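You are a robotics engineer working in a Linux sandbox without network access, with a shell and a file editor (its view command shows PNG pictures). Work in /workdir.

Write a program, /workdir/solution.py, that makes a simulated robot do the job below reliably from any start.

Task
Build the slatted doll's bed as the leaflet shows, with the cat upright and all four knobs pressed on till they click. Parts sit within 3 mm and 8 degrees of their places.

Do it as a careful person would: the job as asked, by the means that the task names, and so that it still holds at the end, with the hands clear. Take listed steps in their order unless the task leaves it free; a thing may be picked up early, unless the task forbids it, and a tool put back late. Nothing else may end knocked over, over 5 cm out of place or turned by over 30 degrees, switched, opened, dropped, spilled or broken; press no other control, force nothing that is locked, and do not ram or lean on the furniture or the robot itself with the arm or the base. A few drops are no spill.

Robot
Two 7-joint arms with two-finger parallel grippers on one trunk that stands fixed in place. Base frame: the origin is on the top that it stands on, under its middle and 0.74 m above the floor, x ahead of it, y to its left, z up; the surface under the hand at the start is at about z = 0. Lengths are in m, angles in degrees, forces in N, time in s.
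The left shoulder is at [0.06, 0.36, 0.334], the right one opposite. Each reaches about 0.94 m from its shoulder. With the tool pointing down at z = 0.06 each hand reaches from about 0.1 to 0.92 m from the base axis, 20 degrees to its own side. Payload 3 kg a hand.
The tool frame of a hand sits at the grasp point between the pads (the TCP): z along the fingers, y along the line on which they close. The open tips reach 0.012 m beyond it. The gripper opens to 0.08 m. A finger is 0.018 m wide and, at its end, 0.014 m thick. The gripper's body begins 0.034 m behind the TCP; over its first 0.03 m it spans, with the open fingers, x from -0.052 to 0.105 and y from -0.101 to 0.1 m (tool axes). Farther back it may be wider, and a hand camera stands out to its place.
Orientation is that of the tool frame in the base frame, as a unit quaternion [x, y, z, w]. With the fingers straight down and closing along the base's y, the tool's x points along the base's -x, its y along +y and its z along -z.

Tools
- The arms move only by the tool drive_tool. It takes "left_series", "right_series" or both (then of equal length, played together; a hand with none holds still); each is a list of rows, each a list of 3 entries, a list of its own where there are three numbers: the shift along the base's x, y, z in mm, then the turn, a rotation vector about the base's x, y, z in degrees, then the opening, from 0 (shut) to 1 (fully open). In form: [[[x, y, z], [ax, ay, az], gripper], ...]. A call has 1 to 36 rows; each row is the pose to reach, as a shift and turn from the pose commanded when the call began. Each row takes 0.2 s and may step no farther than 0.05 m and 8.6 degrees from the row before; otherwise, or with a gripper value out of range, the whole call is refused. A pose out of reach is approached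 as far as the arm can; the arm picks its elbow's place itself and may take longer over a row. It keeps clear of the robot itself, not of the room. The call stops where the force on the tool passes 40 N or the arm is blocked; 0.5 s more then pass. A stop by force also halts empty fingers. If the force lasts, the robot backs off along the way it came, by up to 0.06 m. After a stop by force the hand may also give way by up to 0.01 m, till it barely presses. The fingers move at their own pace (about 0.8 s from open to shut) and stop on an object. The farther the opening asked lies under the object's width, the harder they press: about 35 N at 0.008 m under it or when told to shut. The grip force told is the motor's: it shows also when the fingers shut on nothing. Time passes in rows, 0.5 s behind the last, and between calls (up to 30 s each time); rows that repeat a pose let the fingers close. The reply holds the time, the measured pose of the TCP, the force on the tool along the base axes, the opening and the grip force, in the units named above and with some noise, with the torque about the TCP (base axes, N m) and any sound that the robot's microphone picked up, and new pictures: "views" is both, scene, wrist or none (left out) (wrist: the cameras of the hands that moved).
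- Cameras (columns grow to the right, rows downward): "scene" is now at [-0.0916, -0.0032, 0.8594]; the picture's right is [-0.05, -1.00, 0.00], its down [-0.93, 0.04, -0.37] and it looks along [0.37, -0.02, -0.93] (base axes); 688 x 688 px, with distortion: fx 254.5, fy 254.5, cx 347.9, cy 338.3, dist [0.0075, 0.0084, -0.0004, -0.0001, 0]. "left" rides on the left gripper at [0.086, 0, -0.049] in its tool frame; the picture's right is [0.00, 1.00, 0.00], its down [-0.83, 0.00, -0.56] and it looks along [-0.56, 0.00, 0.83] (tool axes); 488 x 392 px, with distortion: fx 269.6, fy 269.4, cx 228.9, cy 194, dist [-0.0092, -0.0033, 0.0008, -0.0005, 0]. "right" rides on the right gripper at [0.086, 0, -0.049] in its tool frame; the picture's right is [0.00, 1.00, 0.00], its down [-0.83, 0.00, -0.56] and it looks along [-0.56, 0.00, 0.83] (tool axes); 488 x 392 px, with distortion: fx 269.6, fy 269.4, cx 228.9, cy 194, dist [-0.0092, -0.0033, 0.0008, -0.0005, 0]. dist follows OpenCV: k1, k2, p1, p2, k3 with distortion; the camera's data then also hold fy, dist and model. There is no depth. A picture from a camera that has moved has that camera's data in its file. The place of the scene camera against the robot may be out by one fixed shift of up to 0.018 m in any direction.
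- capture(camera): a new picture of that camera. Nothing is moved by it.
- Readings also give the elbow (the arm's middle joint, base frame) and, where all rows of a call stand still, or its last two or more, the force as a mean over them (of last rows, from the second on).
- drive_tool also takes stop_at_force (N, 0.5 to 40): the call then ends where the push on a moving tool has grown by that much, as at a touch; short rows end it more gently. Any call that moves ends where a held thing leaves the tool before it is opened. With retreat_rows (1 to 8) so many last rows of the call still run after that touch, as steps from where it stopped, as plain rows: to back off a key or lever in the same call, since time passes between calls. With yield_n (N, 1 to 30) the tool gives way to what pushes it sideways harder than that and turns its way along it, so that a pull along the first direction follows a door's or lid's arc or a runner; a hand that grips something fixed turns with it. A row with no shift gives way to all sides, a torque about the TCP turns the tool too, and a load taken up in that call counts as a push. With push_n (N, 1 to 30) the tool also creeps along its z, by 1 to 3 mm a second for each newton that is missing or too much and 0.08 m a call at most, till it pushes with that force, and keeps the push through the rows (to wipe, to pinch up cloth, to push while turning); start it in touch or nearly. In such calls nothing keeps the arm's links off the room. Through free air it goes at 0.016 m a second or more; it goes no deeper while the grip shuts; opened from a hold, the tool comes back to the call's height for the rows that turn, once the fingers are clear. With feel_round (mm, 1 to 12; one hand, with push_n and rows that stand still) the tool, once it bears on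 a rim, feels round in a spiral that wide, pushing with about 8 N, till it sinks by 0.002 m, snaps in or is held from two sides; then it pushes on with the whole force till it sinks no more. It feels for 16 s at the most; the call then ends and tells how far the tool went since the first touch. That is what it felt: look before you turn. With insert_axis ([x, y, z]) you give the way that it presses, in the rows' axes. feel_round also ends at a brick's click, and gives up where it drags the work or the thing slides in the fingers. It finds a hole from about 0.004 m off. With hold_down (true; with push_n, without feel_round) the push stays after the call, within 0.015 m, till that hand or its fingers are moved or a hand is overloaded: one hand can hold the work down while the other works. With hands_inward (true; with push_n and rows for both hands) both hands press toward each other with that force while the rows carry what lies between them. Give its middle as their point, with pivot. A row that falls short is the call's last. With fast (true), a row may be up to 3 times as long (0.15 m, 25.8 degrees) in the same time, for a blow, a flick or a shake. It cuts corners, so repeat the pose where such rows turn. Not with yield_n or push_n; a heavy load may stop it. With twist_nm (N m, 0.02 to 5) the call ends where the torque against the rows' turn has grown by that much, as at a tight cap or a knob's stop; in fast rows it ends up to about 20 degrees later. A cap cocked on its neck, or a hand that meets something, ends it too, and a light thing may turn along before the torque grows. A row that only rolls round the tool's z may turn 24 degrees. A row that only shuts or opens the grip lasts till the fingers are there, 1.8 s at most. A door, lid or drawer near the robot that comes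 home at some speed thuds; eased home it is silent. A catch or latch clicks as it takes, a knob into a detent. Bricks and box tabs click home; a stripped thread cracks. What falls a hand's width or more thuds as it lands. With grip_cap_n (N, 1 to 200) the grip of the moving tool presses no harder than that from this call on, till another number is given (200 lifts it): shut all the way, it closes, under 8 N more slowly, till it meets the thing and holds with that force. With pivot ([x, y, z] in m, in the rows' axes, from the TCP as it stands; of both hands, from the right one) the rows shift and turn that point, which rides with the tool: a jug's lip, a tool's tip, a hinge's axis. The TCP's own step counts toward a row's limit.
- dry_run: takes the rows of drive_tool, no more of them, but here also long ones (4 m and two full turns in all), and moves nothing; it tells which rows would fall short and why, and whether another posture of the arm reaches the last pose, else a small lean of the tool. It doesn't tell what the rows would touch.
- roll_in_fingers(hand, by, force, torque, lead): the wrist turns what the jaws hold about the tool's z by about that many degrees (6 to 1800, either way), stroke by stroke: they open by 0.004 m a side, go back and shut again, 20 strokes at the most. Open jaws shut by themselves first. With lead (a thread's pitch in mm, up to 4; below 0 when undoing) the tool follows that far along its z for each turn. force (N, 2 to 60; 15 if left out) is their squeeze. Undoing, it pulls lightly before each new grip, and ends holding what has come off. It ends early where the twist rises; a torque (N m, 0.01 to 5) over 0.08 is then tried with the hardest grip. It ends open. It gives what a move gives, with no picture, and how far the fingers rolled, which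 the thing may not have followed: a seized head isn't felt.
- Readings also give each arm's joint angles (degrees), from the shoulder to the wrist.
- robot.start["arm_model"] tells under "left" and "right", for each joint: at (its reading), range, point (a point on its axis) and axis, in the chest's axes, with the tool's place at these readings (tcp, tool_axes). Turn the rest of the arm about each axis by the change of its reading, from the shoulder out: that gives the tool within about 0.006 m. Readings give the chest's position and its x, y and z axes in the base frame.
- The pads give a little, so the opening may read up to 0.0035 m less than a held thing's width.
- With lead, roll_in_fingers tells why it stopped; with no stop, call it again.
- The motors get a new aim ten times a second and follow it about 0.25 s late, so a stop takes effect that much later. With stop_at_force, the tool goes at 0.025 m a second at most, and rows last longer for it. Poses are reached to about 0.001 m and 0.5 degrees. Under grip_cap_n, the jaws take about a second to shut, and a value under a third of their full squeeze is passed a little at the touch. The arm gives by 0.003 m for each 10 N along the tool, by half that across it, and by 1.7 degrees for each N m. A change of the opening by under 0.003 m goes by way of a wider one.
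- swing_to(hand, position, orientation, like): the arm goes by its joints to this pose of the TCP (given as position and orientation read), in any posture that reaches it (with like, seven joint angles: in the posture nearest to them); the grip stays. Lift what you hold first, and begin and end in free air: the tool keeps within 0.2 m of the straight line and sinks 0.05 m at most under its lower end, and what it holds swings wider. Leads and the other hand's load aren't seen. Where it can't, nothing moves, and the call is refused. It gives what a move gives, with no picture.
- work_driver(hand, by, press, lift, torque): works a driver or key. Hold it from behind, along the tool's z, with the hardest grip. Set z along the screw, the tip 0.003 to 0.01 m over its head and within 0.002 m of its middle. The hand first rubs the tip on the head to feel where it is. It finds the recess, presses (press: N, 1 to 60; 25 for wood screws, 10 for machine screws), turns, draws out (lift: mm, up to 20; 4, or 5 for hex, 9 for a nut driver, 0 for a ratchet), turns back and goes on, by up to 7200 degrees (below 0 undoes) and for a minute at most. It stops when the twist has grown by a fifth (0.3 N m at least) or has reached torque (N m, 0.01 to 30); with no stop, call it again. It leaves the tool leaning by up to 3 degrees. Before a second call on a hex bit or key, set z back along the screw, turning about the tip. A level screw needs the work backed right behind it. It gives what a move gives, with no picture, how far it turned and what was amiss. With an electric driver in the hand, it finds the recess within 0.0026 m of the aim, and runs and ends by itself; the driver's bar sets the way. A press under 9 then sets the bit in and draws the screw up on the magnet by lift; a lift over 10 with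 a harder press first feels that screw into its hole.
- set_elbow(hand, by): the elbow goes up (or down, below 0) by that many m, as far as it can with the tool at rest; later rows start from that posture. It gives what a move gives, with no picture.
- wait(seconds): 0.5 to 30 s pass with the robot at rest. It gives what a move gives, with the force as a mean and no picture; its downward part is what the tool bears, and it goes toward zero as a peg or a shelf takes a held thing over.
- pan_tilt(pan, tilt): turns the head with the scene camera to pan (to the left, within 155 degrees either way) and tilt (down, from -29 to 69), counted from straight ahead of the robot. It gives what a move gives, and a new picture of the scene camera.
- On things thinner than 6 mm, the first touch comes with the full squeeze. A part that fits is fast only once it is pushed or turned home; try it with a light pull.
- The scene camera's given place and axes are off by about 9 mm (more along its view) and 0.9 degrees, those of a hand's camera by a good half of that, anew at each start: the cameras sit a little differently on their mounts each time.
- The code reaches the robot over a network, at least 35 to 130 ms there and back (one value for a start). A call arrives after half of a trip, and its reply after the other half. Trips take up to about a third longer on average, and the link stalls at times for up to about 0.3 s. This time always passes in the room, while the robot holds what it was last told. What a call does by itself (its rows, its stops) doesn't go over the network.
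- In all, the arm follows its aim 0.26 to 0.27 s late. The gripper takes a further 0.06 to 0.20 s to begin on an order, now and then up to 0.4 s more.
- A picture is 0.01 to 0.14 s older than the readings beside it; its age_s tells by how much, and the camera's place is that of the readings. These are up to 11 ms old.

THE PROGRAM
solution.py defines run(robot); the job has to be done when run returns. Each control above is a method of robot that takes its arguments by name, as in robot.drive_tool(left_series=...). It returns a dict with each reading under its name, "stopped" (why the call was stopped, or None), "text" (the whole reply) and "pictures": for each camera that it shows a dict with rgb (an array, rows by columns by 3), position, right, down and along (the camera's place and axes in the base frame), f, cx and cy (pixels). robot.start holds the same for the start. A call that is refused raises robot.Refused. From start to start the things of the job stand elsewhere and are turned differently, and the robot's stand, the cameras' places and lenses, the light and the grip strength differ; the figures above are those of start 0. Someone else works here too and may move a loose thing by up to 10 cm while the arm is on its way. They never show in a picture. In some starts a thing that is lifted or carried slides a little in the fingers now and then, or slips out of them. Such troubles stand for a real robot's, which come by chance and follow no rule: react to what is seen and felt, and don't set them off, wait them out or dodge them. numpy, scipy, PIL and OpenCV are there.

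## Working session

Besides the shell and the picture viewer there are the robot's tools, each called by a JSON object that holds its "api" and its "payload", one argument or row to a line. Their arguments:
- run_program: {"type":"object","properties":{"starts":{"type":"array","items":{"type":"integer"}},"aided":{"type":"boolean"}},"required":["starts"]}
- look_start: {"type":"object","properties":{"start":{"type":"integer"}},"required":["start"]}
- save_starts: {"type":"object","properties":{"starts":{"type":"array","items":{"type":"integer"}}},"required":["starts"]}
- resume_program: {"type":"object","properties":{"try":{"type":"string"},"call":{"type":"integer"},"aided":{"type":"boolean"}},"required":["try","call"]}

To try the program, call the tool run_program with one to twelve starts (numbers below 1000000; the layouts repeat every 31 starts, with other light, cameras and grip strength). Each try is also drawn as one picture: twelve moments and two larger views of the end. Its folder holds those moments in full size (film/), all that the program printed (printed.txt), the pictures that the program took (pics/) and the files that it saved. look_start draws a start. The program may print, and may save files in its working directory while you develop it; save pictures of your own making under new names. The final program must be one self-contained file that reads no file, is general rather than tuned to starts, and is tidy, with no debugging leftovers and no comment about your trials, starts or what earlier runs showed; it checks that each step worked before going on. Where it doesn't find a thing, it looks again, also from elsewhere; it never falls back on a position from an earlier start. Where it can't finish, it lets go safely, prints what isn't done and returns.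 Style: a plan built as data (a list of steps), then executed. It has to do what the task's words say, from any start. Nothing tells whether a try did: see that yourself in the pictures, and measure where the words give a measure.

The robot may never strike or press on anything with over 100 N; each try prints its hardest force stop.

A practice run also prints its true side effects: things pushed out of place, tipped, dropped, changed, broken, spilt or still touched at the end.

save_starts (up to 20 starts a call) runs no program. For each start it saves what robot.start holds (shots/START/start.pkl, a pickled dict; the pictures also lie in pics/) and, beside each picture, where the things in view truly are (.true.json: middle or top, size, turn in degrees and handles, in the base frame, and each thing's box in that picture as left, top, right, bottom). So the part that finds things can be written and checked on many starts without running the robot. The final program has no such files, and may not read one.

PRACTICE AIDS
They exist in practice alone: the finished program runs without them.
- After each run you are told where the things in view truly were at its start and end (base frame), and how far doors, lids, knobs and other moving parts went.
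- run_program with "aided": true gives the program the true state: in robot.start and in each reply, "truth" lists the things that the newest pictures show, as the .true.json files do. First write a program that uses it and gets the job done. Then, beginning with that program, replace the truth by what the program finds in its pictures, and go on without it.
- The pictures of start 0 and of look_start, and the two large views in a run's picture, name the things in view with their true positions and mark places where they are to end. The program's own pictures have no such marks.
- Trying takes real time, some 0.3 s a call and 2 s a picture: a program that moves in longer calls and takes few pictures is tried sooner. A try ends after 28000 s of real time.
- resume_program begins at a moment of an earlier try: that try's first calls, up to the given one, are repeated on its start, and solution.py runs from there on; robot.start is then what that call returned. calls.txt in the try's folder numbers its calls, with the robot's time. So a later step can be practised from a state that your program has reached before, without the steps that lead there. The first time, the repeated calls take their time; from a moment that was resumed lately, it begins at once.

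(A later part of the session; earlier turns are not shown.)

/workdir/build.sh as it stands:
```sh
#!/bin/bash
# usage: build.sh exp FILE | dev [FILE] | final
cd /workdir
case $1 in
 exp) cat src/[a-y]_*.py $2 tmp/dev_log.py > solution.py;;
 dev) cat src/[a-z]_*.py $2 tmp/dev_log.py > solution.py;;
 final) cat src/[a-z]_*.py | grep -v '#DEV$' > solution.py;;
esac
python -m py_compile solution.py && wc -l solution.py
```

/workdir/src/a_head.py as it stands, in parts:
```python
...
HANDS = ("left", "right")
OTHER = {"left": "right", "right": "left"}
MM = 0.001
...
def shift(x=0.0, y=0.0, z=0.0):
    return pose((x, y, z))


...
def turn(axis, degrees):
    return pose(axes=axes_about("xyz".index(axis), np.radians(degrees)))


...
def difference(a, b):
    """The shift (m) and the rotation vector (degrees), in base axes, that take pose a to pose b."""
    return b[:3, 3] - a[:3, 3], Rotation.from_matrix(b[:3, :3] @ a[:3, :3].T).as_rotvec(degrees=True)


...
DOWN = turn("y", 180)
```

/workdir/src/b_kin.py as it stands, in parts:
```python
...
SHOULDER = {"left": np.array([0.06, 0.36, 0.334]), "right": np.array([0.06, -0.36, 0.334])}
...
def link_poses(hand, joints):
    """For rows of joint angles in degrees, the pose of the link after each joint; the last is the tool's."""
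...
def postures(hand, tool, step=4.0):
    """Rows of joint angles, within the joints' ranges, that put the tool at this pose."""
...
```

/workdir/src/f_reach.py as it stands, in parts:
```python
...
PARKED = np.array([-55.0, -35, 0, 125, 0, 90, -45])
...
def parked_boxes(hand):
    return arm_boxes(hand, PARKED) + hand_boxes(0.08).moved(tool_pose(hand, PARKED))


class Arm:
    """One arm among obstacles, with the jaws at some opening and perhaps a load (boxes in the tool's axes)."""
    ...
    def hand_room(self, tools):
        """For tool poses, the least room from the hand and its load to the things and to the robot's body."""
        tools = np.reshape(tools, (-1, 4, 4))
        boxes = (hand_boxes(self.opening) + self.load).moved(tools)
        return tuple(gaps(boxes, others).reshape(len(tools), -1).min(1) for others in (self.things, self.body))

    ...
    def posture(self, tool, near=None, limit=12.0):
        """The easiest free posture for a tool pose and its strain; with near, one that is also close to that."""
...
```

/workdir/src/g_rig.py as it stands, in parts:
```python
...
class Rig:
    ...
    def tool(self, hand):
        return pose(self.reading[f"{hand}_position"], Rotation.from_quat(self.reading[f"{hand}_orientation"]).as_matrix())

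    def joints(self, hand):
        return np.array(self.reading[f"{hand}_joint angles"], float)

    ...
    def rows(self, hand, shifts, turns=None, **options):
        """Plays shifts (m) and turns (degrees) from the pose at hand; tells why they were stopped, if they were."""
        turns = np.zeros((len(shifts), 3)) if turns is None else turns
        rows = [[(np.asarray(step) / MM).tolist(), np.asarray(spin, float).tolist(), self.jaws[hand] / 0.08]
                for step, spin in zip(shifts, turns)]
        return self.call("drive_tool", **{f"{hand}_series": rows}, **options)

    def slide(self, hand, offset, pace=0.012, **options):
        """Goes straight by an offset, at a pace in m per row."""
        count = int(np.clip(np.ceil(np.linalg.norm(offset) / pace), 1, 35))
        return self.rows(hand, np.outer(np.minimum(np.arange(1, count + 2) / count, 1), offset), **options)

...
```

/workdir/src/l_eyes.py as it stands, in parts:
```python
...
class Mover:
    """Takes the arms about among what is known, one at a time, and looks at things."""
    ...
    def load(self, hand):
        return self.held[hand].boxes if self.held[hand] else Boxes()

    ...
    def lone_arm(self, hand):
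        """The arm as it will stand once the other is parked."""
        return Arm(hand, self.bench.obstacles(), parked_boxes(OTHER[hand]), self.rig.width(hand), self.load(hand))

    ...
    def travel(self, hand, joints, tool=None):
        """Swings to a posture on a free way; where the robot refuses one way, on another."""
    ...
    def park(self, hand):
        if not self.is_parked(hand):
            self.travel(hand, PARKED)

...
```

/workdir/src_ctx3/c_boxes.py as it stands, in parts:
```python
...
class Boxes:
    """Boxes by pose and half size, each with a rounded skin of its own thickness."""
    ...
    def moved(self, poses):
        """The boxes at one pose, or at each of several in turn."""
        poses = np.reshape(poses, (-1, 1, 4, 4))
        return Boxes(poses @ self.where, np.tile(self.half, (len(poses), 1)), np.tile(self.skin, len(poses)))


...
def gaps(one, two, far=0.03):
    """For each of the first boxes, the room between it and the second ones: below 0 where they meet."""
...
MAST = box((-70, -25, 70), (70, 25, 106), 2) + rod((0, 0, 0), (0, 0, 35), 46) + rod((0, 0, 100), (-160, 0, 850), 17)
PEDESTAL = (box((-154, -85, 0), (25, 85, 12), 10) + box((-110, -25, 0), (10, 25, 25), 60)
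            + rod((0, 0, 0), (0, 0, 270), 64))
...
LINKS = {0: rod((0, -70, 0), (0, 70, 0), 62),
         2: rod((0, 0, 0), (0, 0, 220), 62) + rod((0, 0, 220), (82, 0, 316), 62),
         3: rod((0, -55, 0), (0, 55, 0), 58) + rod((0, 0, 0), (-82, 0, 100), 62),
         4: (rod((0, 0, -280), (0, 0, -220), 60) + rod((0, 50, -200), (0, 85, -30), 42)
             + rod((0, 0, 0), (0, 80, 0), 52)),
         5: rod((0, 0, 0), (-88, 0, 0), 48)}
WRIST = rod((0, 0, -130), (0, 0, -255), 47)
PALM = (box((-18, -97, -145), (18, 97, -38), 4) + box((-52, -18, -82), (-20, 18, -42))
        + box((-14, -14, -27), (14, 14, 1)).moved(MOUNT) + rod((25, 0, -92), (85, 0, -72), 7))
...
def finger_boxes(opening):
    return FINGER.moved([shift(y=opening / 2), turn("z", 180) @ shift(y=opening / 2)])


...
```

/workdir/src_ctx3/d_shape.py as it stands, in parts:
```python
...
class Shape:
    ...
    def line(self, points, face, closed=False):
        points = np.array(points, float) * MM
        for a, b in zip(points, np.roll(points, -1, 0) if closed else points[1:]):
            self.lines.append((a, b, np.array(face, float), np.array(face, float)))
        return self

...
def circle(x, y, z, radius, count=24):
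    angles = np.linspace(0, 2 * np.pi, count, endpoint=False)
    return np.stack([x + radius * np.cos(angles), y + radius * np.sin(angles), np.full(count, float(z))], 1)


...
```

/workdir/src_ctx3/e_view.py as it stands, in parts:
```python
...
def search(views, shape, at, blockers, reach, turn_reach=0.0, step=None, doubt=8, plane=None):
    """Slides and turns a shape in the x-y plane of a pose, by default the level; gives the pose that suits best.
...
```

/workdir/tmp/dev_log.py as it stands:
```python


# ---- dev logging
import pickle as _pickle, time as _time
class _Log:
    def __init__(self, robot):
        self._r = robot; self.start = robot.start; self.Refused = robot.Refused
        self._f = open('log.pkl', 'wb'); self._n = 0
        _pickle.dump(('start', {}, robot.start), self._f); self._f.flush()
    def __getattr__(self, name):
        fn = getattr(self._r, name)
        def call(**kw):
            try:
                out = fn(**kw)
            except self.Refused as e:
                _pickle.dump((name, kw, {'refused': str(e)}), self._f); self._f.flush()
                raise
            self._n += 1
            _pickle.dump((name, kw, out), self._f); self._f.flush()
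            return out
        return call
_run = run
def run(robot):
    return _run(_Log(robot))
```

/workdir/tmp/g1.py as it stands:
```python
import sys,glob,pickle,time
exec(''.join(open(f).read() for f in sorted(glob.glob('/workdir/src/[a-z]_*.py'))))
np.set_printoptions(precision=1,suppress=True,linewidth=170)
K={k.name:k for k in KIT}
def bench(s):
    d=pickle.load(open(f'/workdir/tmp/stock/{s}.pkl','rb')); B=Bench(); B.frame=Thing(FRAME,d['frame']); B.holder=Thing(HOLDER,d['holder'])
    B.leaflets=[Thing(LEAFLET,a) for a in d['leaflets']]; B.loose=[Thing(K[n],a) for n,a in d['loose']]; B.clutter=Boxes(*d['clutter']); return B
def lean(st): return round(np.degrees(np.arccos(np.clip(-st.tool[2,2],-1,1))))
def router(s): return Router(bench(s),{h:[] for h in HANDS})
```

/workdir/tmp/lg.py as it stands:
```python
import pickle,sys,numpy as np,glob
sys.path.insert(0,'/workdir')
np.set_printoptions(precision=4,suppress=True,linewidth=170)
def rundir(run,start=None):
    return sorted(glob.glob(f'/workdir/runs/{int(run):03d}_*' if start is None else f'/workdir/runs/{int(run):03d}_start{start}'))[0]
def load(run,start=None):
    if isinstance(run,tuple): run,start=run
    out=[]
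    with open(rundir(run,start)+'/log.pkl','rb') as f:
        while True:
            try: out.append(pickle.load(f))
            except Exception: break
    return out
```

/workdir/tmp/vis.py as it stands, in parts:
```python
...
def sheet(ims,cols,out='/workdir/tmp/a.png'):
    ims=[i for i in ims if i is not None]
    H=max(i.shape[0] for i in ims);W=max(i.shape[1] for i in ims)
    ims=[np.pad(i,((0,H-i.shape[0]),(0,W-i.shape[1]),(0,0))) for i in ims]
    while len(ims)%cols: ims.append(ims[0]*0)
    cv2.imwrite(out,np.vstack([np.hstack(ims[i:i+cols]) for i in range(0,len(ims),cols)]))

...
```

View /workdir/tmp/a.png

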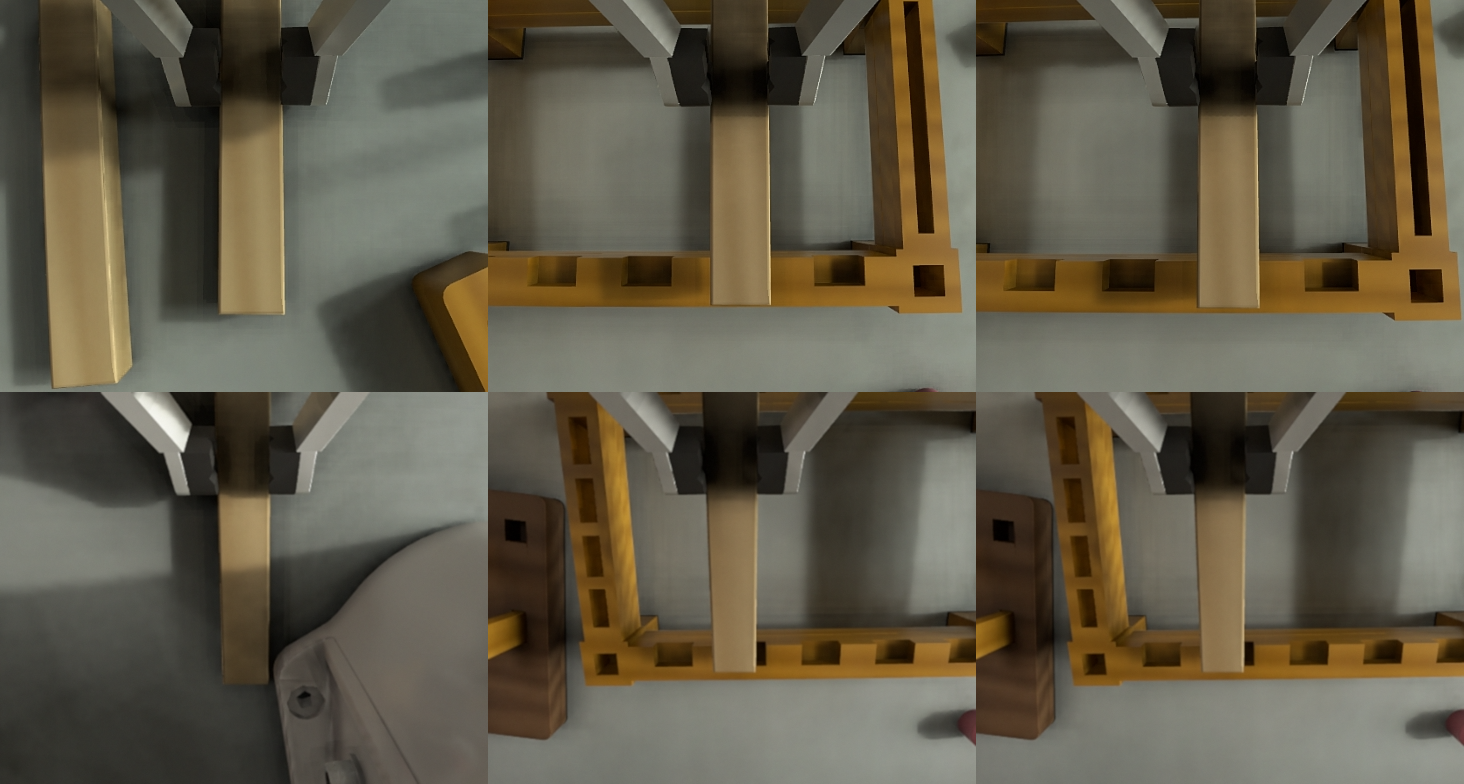

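```bash
cd /workdir/tmp && cat g3.py g4.py g5.py; python g4.py a.png 2 5 18 7 11 12
```

```text
from g1 import *
def flip(st): return '!' if abs(st.above[4])>105 else ''
for s in map(int,sys.argv[1:]):
    B=bench(s); ban={h:[] for h in HANDS}; t=time.time(); line=''
    for k,step in enumerate(PLAN):
        line+=' |'; n=0
        while B.open_seats(step):
            R=Router(B,ban); m=R.rescue(PLAN[k:]); tag='S:'+m.part.kind.name[:4] if m else ''
            m=m or R.next_move(step); n+=1
            if m is None or n>12:
                ps=B.parts(step.kind); seats=B.open_seats(step)
                line+=' X(%s pick%d seat%d)'%(ps and ps[0].middle[:2].round(2).tolist(),any(R.can_take(p) for p in ps),any(best_stances([R.at_seat(h,step,x)])[1] is not None for h in HANDS for x in seats))
                if ps: B.loose.remove(ps[0])
                B.built.append(Thing(step.kind,seats[0])); continue
            B.loose.remove(m.part)
            if m.seat is None: B.loose.append(Thing(m.part.kind,m.target.at)); tag=tag or 'R:'
            else: B.built.append(Thing(step.kind,m.seat))
            l=(lean(m.source),lean(m.target))
            line+=' %s%s%.0f'%(tag,m.source.hand[0],m.cost)+('/%d,%d'%l if max(l)>31 else '')+('c' if abs(m.source.tool[2,1])>.04 else '')+flip(m.source)+flip(m.target)
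    print(s,line,'t',round(time.time()-t),flush=True)
from g1 import *
def plan_view(B,marks,sc=640,lab=''):
    im=np.full((int(.66*sc),int(1.25*sc),3),255,'u1')
    def poly(bx,c,t=1):
        for w,h in zip(bx.where,bx.half+bx.skin[:,None]):
            p=apply(w,CORNERS*h); cv2.polylines(im,[cv2.convexHull(np.int32(np.c_[.68-p[:,1],.6-p[:,0]]*sc))],True,c,t)
    poly(B.known(),(0,0,0)); poly(B.clutter,(200,120,0)); poly(MAST+PEDESTALS,(180,180,180))
    for p,c in marks: poly(p.boxes,c,2)
    f=apply(B.frame.at,(.117,0,0)); cv2.putText(im,'F',tuple(np.int32([(.68-f[1])*sc-5,(.6-f[0])*sc+5])),0,.5,(0,120,0),2)
    cv2.putText(im,lab,(5,25),0,.8,(0,0,255),2)
    return im
if __name__=='__main__':
  ims=[]
  for s in map(int,sys.argv[2:]):
    R=router(s); B=R.bench; marks=[]
    for k,step in enumerate(PLAN):
        for p in B.parts(step.kind):
            if step.kind in (LATH,SHORT_POST,PANEL,BALL,CAP):
                now=R.can_take(p); L=R.after(PLAN[:k+1],p); late=L.can_take(p) if step.kind is LATH else R.after(PLAN[:k]).can_take(p)
                if not(now and late): marks.append((p,(0,0,255) if not now and not late else (0,160,255) if now else (255,0,255)))
    ims.append(plan_view(B,marks,lab=str(s)))
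  while len(ims)%2: ims.append(ims[0]*0)
  cv2.imwrite(sys.argv[1],np.vstack([np.hstack(ims[i:i+2]) for i in range(0,len(ims),2)]))
from g1 import *
def dbg(s,kind,xy,upto=0):
    R=router(s); R=R.after(PLAN[:upto]) if upto else R
    p=min(R.bench.parts(kind),key=lambda p:np.linalg.norm(p.middle[:2]-xy))
    print(s,kind.name,p.middle.round(3),round(yaw_of(p.at)))
    for h in HANDS:
        S=R.at_rest(h,p); tot=S.grips.costs[:,None]+S.costs
        ok=np.nonzero(tot<60); n0=len(ok[0])
        if n0: S.check_room(ok)
        tot=S.grips.costs[:,None]+S.costs; n1=(tot<60).sum()
        c,st=best_stances([S],60)
        print('  ',h,'ik',n0,'room',n1,'min',round(tot.min(),1),'best',round(c,1),st and (lean(st[0]),(st[0].grip[:3,3]*1e3).round(),st[0].column[0].round()))
np.set_printoptions(precision=3)
for a in [(1,LATH,(.13,-.25)),(9,LATH,(.13,-.23)),(25,LATH,(.11,-.23)),(2,SHORT_POST,(.21,.33),4),(5,SHORT_POST,(.24,.29),4),(8,SHORT_POST,(.14,.48),4),(18,SHORT_POST,(.17,.48),4),(9,PANEL,(.2,.32),5),(11,PANEL,(.2,.32),5)]: dbg(*a)
```

View /workdir/tmp/a.png

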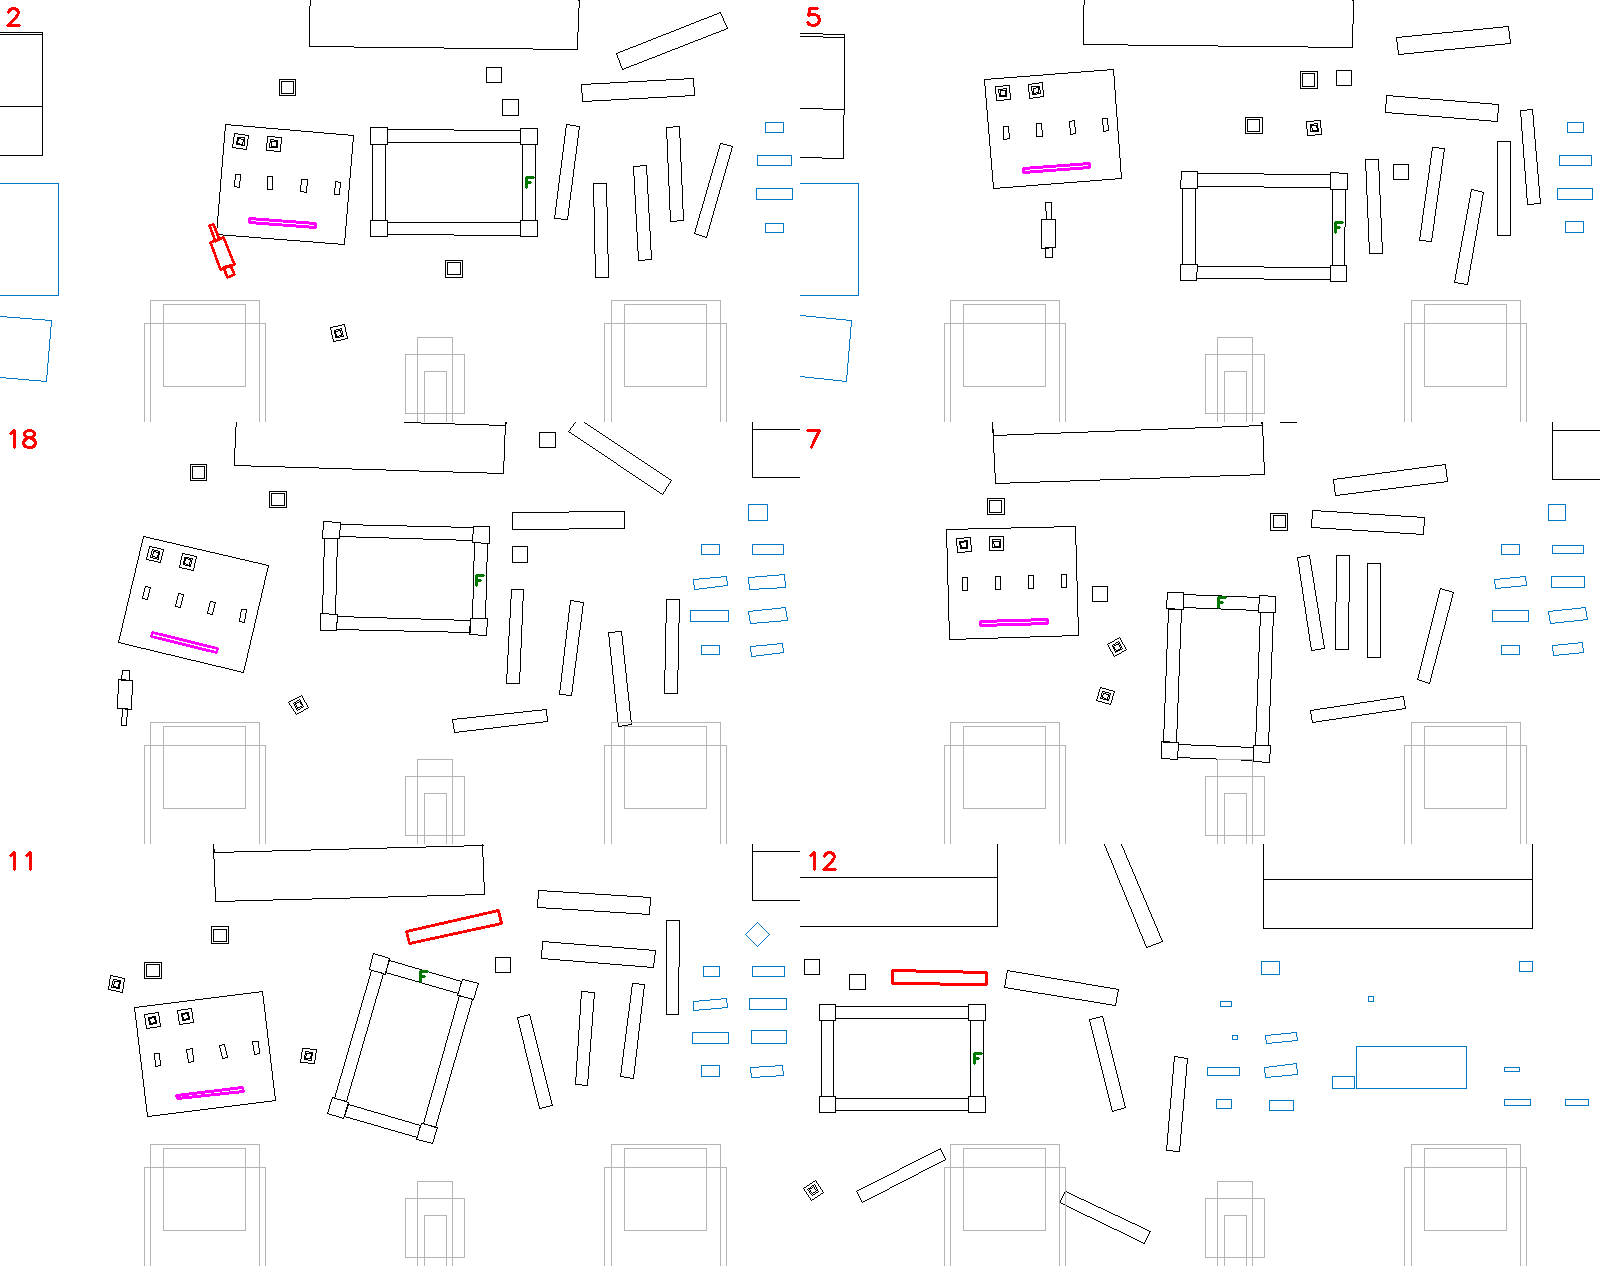

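```bash
cd /workdir && cat > tmp/x2.py <<'EOF'


def run(robot):
    import pickle, os
    s = int(os.getcwd().split('start')[-1])
    m = Mover(robot); rig = m.rig
    for hand in HANDS:
        rig.slide(hand, (0, 0, max(0.001, 0.37 - rig.tool(hand)[2, 3])), 0.04)
    hand, hub, box_ = {0: ('right', (0.36, 0.1, 0.3), ((0.12, 0.32), (0.15, 0.5))), 1: ('left', (0.45, 0.36, 0.3), ((0.1, 0.32), (0.18, 0.54))),
                       2: ('left', (0.3, 0.05, 0.3), ((0.03, 0.2), (-0.22, 0.2)))}[s]
    m.park(OTHER[hand])
    m.travel(hand, m.lone_arm(hand).posture(shift(*hub) @ DOWN)[0])
    rnd = np.random.default_rng(s); out = []
    arm = Arm(hand, Boxes(), parked_boxes(OTHER[hand]), 0.04)
    while len(out) < 900:
        az = rnd.uniform(0, 360)
        T = shift(rnd.uniform(*box_[0]), rnd.uniform(*box_[1]), rnd.choice([0.02, 0.06, 0.1, 0.15])) @ turn('z', az) @ turn('y', rnd.uniform(-60, 60)) @ DOWN
        things, body = arm.hand_room(T)
        if things[0] < 0.001 or body[0] < 0.002 or not len(postures(hand, T)):
            continue
        step, spin = difference(rig.tool(hand), T)
        r = robot.dry_run(**{f"{hand}_series": [[(step / MM).tolist(), spin.tolist(), 0.5]]})
        out.append((hand, T, r['text']))
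    pickle.dump((out, rig.joints(hand), rig.joints(OTHER[hand])), open('oracle.pkl', 'wb'))
EOF
./build.sh exp tmp/x2.py
```

```text
1948 solution.py
```

{"api": "run_program", "payload": {
  "starts": [0,1,2]
}}

```text
start 0: the program ran to its end; ended at 55 s after 904 calls; force stops 0; side effects: none; picture: runs/024_start0/film.png
truly, at the start (base frame, m): doll bed frame middle [0.315, 0.071, 0.025], turned -93.0 degrees; bed lath middle [0.301, -0.094, 0.006], turned -90.0 degrees; bed lath middle [0.286, -0.163, 0.006], turned -95.0 degrees; bed lath middle [0.305, -0.217, 0.006], turned -90.0 degrees; bed lath middle [0.129, -0.014, 0.006], turned 0.0 degrees; bed lath middle [0.146, -0.214, 0.006], turned 174.0 degrees; headboard slat middle [0.346, 0.407, 0.06], turned -85.0 degrees; headboard slat middle [0.35, 0.356, 0.06], turned -85.0 degrees; headboard slat middle [0.354, 0.304, 0.06], turned -85.0 degrees; headboard slat middle [0.358, 0.252, 0.06], turned -85.0 degrees; footboard panel middle [0.29, 0.327, 0.04], turned -85.0 degrees; tall bed post middle [0.407, 0.412, 0.069], turned -85.0 degrees; tall bed post middle [0.412, 0.361, 0.069], turned -85.0 degrees; head rail middle [0.425, -0.178, 0.008], turned -170.0 degrees; short bed post middle [0.474, 0.4, 0.043], turned -10.0 degrees; short bed post middle [0.187, 0.266, 0.043], turned -83.0 degrees
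truly, at the end (base frame, m): doll bed frame middle [0.315, 0.071, 0.025], turned -93.0 degrees; bed lath middle [0.301, -0.094, 0.006], turned -90.0 degrees; bed lath middle [0.286, -0.163, 0.006], turned -95.0 degrees; bed lath middle [0.305, -0.217, 0.006], turned -90.0 degrees; bed lath middle [0.129, -0.014, 0.006], turned 0.0 degrees; bed lath middle [0.146, -0.214, 0.006], turned 174.0 degrees; headboard slat middle [0.346, 0.407, 0.06], turned -85.0 degrees; headboard slat middle [0.35, 0.356, 0.06], turned -85.0 degrees; headboard slat middle [0.354, 0.304, 0.06], turned -85.0 degrees; headboard slat middle [0.358, 0.252, 0.06], turned -85.0 degrees; footboard panel middle [0.29, 0.327, 0.04], turned -85.0 degrees; tall bed post middle [0.407, 0.412, 0.069], turned -85.0 degrees; tall bed post middle [0.412, 0.361, 0.069], turned -85.0 degrees; head rail middle [0.425, -0.178, 0.008], turned -170.0 degrees; short bed post middle [0.474, 0.4, 0.043], turned -10.0 degrees; short bed post middle [0.187, 0.266, 0.043], turned -83.0 degrees

start 1: the program ran to its end; ended at 100 s after 904 calls; force stops 0; side effects: none; picture: runs/024_start1/film.png
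truly, at the start (base frame, m): doll bed frame middle [0.34, -0.029, 0.025], turned -90.0 degrees; bed lath middle [0.175, -0.034, 0.006], turned 180.0 degrees; bed lath middle [0.592, -0.279, 0.006], turned -120.0 degrees; bed lath middle [0.288, -0.337, 0.006], turned -94.0 degrees; bed lath middle [0.13, -0.249, 0.006], turned 93.0 degrees; bed lath middle [0.299, -0.396, 0.006], turned -100.0 degrees; headboard slat middle [0.292, 0.307, 0.06], turned -97.0 degrees; headboard slat middle [0.286, 0.255, 0.06], turned -97.0 degrees; headboard slat middle [0.279, 0.204, 0.06], turned -97.0 degrees; headboard slat middle [0.273, 0.152, 0.06], turned -97.0 degrees; footboard panel middle [0.221, 0.24, 0.04], turned -97.0 degrees; tall bed post middle [0.354, 0.299, 0.069], turned -97.0 degrees; tall bed post middle [0.347, 0.247, 0.069], turned -97.0 degrees; short bed post middle [0.447, 0.149, 0.043], turned -20.0 degrees; short bed post middle [0.251, 0.407, 0.043], turned -81.0 degrees; foot rail middle [0.446, -0.316, 0.008], turned -152.0 degrees
truly, at the end (base frame, m): doll bed frame middle [0.34, -0.029, 0.025], turned -90.0 degrees; bed lath middle [0.175, -0.034, 0.006], turned 180.0 degrees; bed lath middle [0.592, -0.279, 0.006], turned -120.0 degrees; bed lath middle [0.288, -0.337, 0.006], turned -94.0 degrees; bed lath middle [0.13, -0.249, 0.006], turned 93.0 degrees; bed lath middle [0.299, -0.396, 0.006], turned -100.0 degrees; headboard slat middle [0.292, 0.307, 0.06], turned -97.0 degrees; headboard slat middle [0.286, 0.255, 0.06], turned -97.0 degrees; headboard slat middle [0.279, 0.204, 0.06], turned -97.0 degrees; headboard slat middle [0.273, 0.152, 0.06], turned -97.0 degrees; footboard panel middle [0.221, 0.24, 0.04], turned -97.0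 degrees; tall bed post middle [0.354, 0.299, 0.069], turned -97.0 degrees; tall bed post middle [0.347, 0.247, 0.069], turned -97.0 degrees; head rail middle [0.144, -0.47, 0.008], turned -77.0 degrees; short bed post middle [0.447, 0.149, 0.043], turned -20.0 degrees; short bed post middle [0.251, 0.407, 0.043], turned -81.0 degrees

start 2: the program ran to its end; ended at 47 s after 904 calls; force stops 0; side effects: none; picture: runs/024_start2/film.png
truly, at the start (base frame, m): doll bed frame middle [0.315, -0.03, 0.025], turned -90.0 degrees; bed lath middle [0.33, -0.207, 0.006], turned -97.0 degrees; bed lath middle [0.24, -0.26, 0.006], turned -89.0 degrees; bed lath middle [0.266, -0.325, 0.006], turned -87.0 degrees; bed lath middle [0.329, -0.376, 0.006], turned -87.0 degrees; bed lath middle [0.302, -0.435, 0.006], turned -106.0 degrees; headboard slat middle [0.317, 0.309, 0.06], turned -95.0 degrees; headboard slat middle [0.313, 0.257, 0.06], turned -95.0 degrees; headboard slat middle [0.309, 0.205, 0.06], turned -95.0 degrees; headboard slat middle [0.305, 0.153, 0.06], turned -95.0 degrees; footboard panel middle [0.25, 0.239, 0.04], turned -95.0 degrees; tall bed post middle [0.379, 0.304, 0.069], turned -95.0 degrees; tall bed post middle [0.375, 0.252, 0.069], turned -95.0 degrees; head rail middle [0.46, -0.317, 0.008], turned 3.0 degrees; short bed post middle [0.209, 0.334, 0.011], turned 111.0 degrees; short bed post middle [0.079, 0.15, 0.043], turned 105.0 degrees
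truly, at the end (base frame, m): doll bed frame middle [0.315, -0.03, 0.025], turned -90.0 degrees; bed lath middle [0.33, -0.207, 0.006], turned -97.0 degrees; bed lath middle [0.24, -0.26, 0.006], turned -89.0 degrees; bed lath middle [0.266, -0.325, 0.006], turned -87.0 degrees; bed lath middle [0.329, -0.376, 0.006], turned -87.0 degrees; bed lath middle [0.302, -0.435, 0.006], turned -106.0 degrees; headboard slat middle [0.317, 0.309, 0.06], turned -95.0 degrees; headboard slat middle [0.313, 0.257, 0.06], turned -95.0 degrees; headboard slat middle [0.309, 0.205, 0.06], turned -95.0 degrees; headboard slat middle [0.305, 0.153, 0.06], turned -95.0 degrees; footboard panel middle [0.25, 0.239, 0.04], turned -95.0 degrees; tall bed post middle [0.379, 0.304, 0.069], turned -95.0 degrees; tall bed post middle [0.375, 0.252, 0.069], turned -95.0 degrees; head rail middle [0.46, -0.317, 0.008], turned 3.0 degrees; short bed post middle [0.209, 0.334, 0.011], turned 111.0 degrees; short bed post middle [0.079, 0.15, 0.043], turned 105.0 degrees
```

```bash
cd /workdir/tmp && cat > o1.py <<'EOF'
from vis import *
import pickle,re,collections
import matplotlib; matplotlib.use('Agg'); import matplotlib.pyplot as plt
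fig,ax=plt.subplots(3,2,figsize=(15,14))
for s in range(3):
    out,q,qo=pickle.load(open(rundir(24,s)+'/oracle.pkl','rb')); h=out[0][0]
    arm=Arm(h,Boxes(),parked_boxes(OTHER[h]),0.04)
    C=collections.Counter(); rows=[]
    for _,T,text in out:
        cls=0 if 'every row' in text else 1 if 'another posture of the arm reaches' in text else 2
        why=re.search(r'row 1: ([^;]*)',text); 
        j,c=arm.posture(T,limit=40); mine=j is not None and arm.hand_room(T)[1][0]>0.008
        C[cls,why and why.group(1)[:40],mine]+=1
        w=T[:3,3]-0.207*T[:3,2]; rows.append((cls,mine,*w,*T[:3,3],c))
    print(s,h); [print('  ',k,v) for k,v in sorted(C.items(),key=str)]
    R=np.array(rows,float); sh=SHOULDER['left'] if s<2 else np.zeros(3)
    for k,m in enumerate((1,0)):
        for cls,col in enumerate('gbr'):
            r=R[(R[:,0]==cls)&(R[:,1]==m)]
            if s<2: ax[s,k].plot(np.hypot(r[:,2]-sh[0],r[:,3]-sh[1]),r[:,4],col+'.')
            else: ax[s,k].plot(r[:,3],r[:,2],col+'.')
        ax[s,k].set_title(f'{s} {h} mine={m}'); ax[s,k].grid()
plt.tight_layout(); plt.savefig('a.png',dpi=70)
EOF
python o1.py
```

```text
Traceback (most recent call last):
  File "/workdir/tmp/o1.py", line 3, in <module>
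    import matplotlib; matplotlib.use('Agg'); import matplotlib.pyplot as plt
    ^^^^^^^^^^^^^^^^^
ModuleNotFoundError: No module named 'matplotlib'
```

```bash
cd /workdir/tmp && cat > plot.py <<'EOF'
import cv2, numpy as np
def scatter(sets,title='',size=(520,380),lim=None):
    im=np.full((size[1],size[0],3),255,'u1')
    P=np.concatenate([np.c_[x,y] for x,y,c in sets]) 
    lo,hi=(P.min(0),P.max(0)) if lim is None else np.array(lim,float)
    f=lambda p:(int(40+(p[0]-lo[0])/(hi[0]-lo[0])*(size[0]-50)),int(size[1]-25-(p[1]-lo[1])/(hi[1]-lo[1])*(size[1]-45)))
    for k in (0,1):
        st=10**np.floor(np.log10((hi[k]-lo[k])/2.5)); st*= 5 if (hi[k]-lo[k])/st>20 else 2 if (hi[k]-lo[k])/st>10 else 1
        for v in np.arange(np.ceil(lo[k]/st)*st,hi[k],st):
            a,b=((v,lo[1]),(v,hi[1])) if k==0 else ((lo[0],v),(hi[0],v)); cv2.line(im,f(a),f(b),(220,220,220))
            cv2.putText(im,'%g'%round(v,4),(f(a)[0]-12,size[1]-8) if k==0 else (2,f(a)[1]+4),0,.35,(0,0,0))
    for x,y,c in sets:
        for p in zip(x,y): cv2.circle(im,f(p),2,{'g':(0,170,0),'b':(255,80,0),'r':(0,0,255),'k':(0,0,0)}[c],-1)
    cv2.putText(im,title,(45,14),0,.5,(0,0,0)); return im
EOF
python - <<'EOF'
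s=open('/workdir/tmp/o1.py').read()
s=s.replace("import matplotlib; matplotlib.use('Agg'); import matplotlib.pyplot as plt\nfig,ax=plt.subplots(3,2,figsize=(15,14))","from plot import *\nims=[]")
s=s[:s.index("    for k,m in enumerate")]+'''    X,Y=(np.hypot(R[:,2]-sh[0],R[:,3]-sh[1]),R[:,4]) if s<2 else (R[:,3],R[:,2])
    for m in (1,0): ims.append(scatter([(X[(R[:,0]==c)&(R[:,1]==m)],Y[(R[:,0]==c)&(R[:,1]==m)],col) for c,col in enumerate('gbr')],f'{s} {h} mine={m}',lim=((X.min(),Y.min()),(X.max(),Y.max()))))
sheet(ims,2)
'''
open('/workdir/tmp/o1.py','w').write(s)
EOF
python o1.py
```

```text
0 right
   (0, None, False) 221
   (0, None, np.True_) 271
   (1, "the arm would meet the robot's body", False) 54
   (1, "the arm would meet the robot's body", np.True_) 34
   (1, 'joint 6, 7 at its end (1 is at the shoul', False) 2
   (1, 'joint 7 at its end (1 is at the shoulder', False) 3
   (1, 'joint 7 at its end (1 is at the shoulder', np.True_) 3
   (1, 'the arm would meet the other arm', False) 69
   (1, 'the arm would meet the other arm', np.True_) 16
   (2, "the arm would meet the robot's body", False) 85
   (2, "the arm would meet the robot's body", np.True_) 9
   (2, 'joint 6, 7 at its end (1 is at the shoul', False) 2
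   (2, 'the arm would meet the other arm', False) 131
1 left
   (0, None, False) 2
   (0, None, np.True_) 422
   (1, "the arm would meet the robot's body", False) 10
   (1, "the arm would meet the robot's body", np.True_) 140
   (1, 'joint 1, 4, 7 at its end (1 is at the sh', np.True_) 1
   (1, 'joint 2, 4 at its end (1 is at the shoul', np.False_) 1
   (1, 'joint 2, 4 at its end (1 is at the shoul', np.True_) 62
   (1, 'joint 2, 7 at its end (1 is at the shoul', np.True_) 1
   (1, 'joint 4 at its end (1 is at the shoulder', False) 1
   (1, 'joint 4 at its end (1 is at the shoulder', np.True_) 63
   (1, 'joint 4, 7 at its end (1 is at the shoul', np.False_) 1
   (1, 'joint 4, 7 at its end (1 is at the shoul', np.True_) 6
   (2, "the arm would meet the robot's body", np.False_) 49
   (2, "the arm would meet the robot's body", np.True_) 87
   (2, 'joint 2, 4 at its end (1 is at the shoul', False) 8
   (2, 'joint 2, 4 at its end (1 is at the shoul', np.True_) 13
   (2, 'joint 4 at its end (1 is at the shoulder', False) 18
   (2, 'joint 4 at its end (1 is at the shoulder', np.True_) 12
   (2, 'joint 4, 7 at its end (1 is at the shoul', np.False_) 1
   (2, 'joint 4, 7 at its end (1 is at the shoul', np.True_) 2
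2 left
   (0, None, False) 150
   (0, None, np.True_) 356
   (1, "the arm would meet the robot's body", False) 80
   (1, "the arm would meet the robot's body", np.True_) 86
   (1, 'joint 1, 2 at its end (1 is at the shoul', np.True_) 1
   (1, 'joint 2, 4 at its end (1 is at the shoul', False) 6
   (1, 'joint 2, 4 at its end (1 is at the shoul', np.True_) 24
   (1, 'joint 2, 4, 7 at its end (1 is at the sh', np.True_) 5
   (1, 'joint 2, 7 at its end (1 is at the shoul', False) 1
   (1, 'joint 2, 7 at its end (1 is at the shoul', np.True_) 8
   (1, 'joint 4 at its end (1 is at the shoulder', False) 5
   (1, 'joint 4 at its end (1 is at the shoulder', np.True_) 48
   (1, 'joint 4, 7 at its end (1 is at the shoul', False) 2
   (1, 'joint 4, 7 at its end (1 is at the shoul', np.True_) 6
   (1, 'joint 7 at its end (1 is at the shoulder', np.False_) 2
   (1, 'joint 7 at its end (1 is at the shoulder', np.True_) 5
   (1, 'the arm would meet the other arm', False) 3
   (2, "the arm would meet the robot's body", False) 53
   (2, "the arm would meet the robot's body", np.True_) 12
   (2, 'joint 2, 4 at its end (1 is at the shoul', False) 7
   (2, 'joint 2, 4 at its end (1 is at the shoul', np.True_) 6
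   (2, 'joint 2, 7 at its end (1 is at the shoul', np.False_) 1
   (2, 'joint 3, 7 at its end (1 is at the shoul', False) 1
   (2, 'joint 4 at its end (1 is at the shoulder', False) 9
   (2, 'joint 4 at its end (1 is at the shoulder', np.True_) 8
   (2, 'joint 4, 7 at its end (1 is at the shoul', np.True_) 1
   (2, 'joint 7 at its end (1 is at the shoulder', False) 1
   (2, 'the arm would meet the other arm', False) 13
```

View /workdir/tmp/a.png

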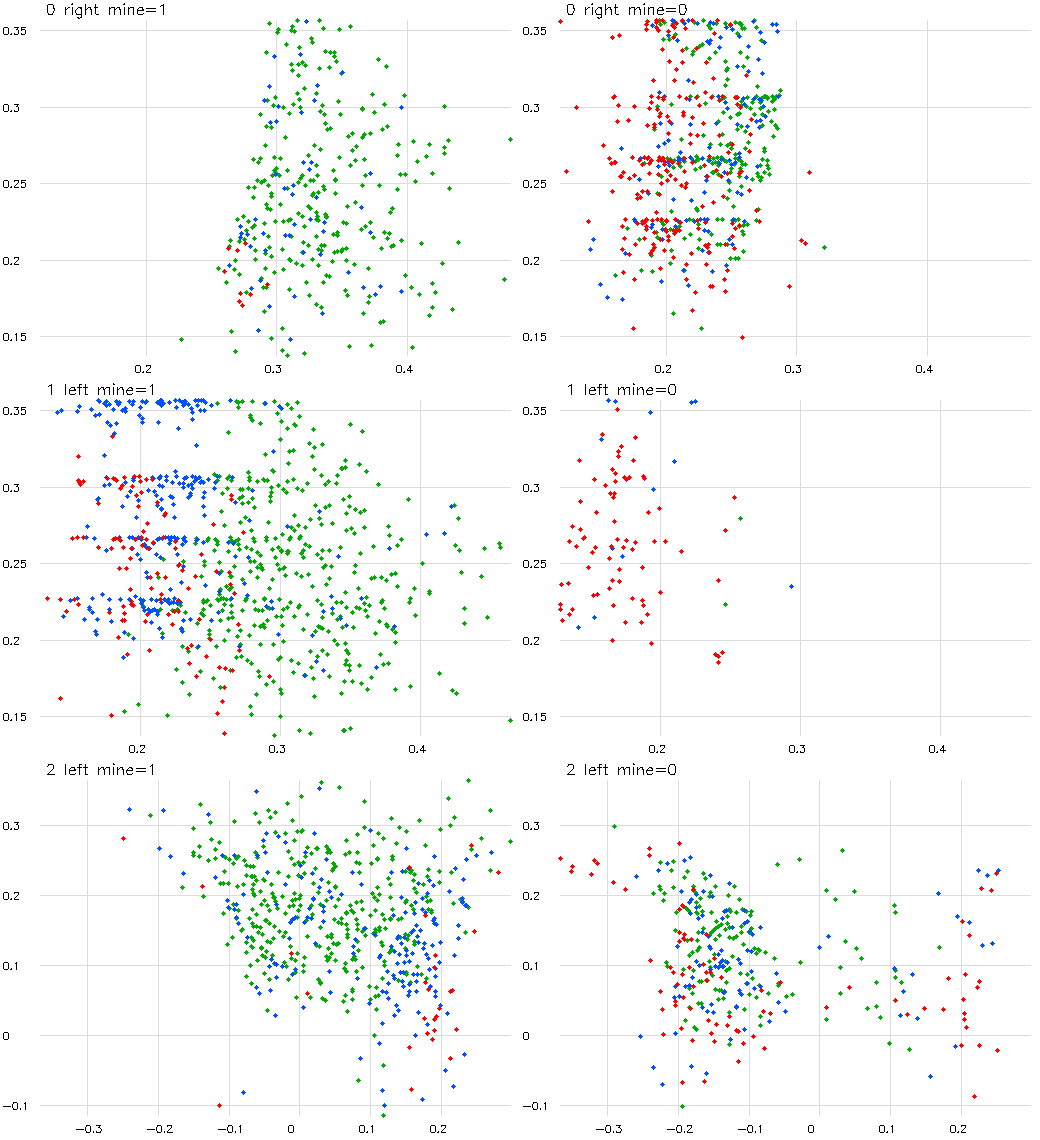

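```bash
cd /workdir/tmp && cat > o2.py <<'EOF'
from vis import *
import pickle,re,collections
from plot import *
ims=[]
for s in range(3):
    out,q,qo=pickle.load(open(rundir(24,s)+'/oracle.pkl','rb')); h=out[0][0]
    cls=np.array([0 if 'every row' in t else 1 if 'another posture of the arm reaches' in t else 2 for _,_,t in out])
    T=np.array([t for _,t,_ in out])
    mine={'fing':finger_boxes(.04),'palm':PALM[:1],'conn':PALM[1:2],'cam':PALM[2:],'wrist':WRIST}
    P=link_poses('left',PARKED)[0]
    ped=PEDESTAL.moved(shift(*SHOULDER['left'][:2]))
    oth={'plate':ped[:2],'col':ped[2:],'l0':LINKS[0].moved(P[0]),'l2':LINKS[2].moved(P[2])} if s<2 else {'foot':MAST[1:2],'block':MAST[:1],'pole':MAST[2:]}
    F={(a,b):gaps(A.moved(T),B,.3).reshape(len(T),-1).min(1) for a,A in mine.items() for b,B in oth.items()}
    print(s)
    for k,v in F.items():
        lo=np.sort(v[cls<2]); print('  ',k,(lo[:5]*1e3).round(),'rows',(np.sort(v[cls==0])[:3]*1e3).round(),'explains',(v[cls==2]<lo[1]).sum(),'of',(cls==2).sum()) if (v[cls==2]<lo[1]).sum()>8 else 0
    a,b=((('palm','col'),('wrist','l0')) if s<2 else (('palm','pole'),('palm','block')))
    ims.append(scatter([(F[a][cls==c],F[b][cls==c],col) for c,col in enumerate('gbr')],f'{s} {a} {b}',lim=((0,0),(.16,.2))))
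    a,b=((('palm','col'),('cam','col')) if s<2 else (('cam','pole'),('cam','block')))
    ims.append(scatter([(F[a][cls==c],F[b][cls==c],col) for c,col in enumerate('gbr')],f'{s} {a} {b}',lim=((0,0),(.16,.2))))
sheet(ims,2)
EOF
python o2.py
```

```text
0
   ('fing', 'plate') [36. 38. 38. 42. 45.] rows [36. 38. 38.] explains 19 of 227
   ('fing', 'col') [37. 41. 48. 48. 50.] rows [41. 48. 48.] explains 28 of 227
   ('fing', 'l2') [133. 134. 134. 134. 135.] rows [133. 134. 135.] explains 10 of 227
   ('palm', 'plate') [25. 26. 27. 28. 30.] rows [27. 28. 30.] explains 31 of 227
   ('conn', 'col') [32. 36. 39. 42. 43.] rows [32. 36. 39.] explains 18 of 227
   ('cam', 'col') [15. 16. 27. 31. 35.] rows [27. 31. 35.] explains 11 of 227
1
   ('fing', 'plate') [14. 23. 25. 29. 29.] rows [23. 25. 29.] explains 11 of 190
   ('fing', 'col') [39. 41. 41. 43. 45.] rows [39. 41. 41.] explains 27 of 190
   ('palm', 'plate') [19. 22. 24. 25. 26.] rows [24. 25. 28.] explains 30 of 190
   ('palm', 'col') [ 7.  8.  9. 12. 13.] rows [23. 27. 29.] explains 21 of 190
   ('conn', 'col') [27. 39. 40. 42. 44.] rows [46. 59. 72.] explains 17 of 190
   ('wrist', 'plate') [73. 78. 86. 86. 87.] rows [ 91.  99. 102.] explains 9 of 190
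   ('wrist', 'col') [15. 24. 26. 34. 35.] rows [68. 76. 82.] explains 13 of 190
   ('wrist', 'l0') [-26. -22. -22. -20. -18.] rows [39. 40. 40.] explains 9 of 190
2
```

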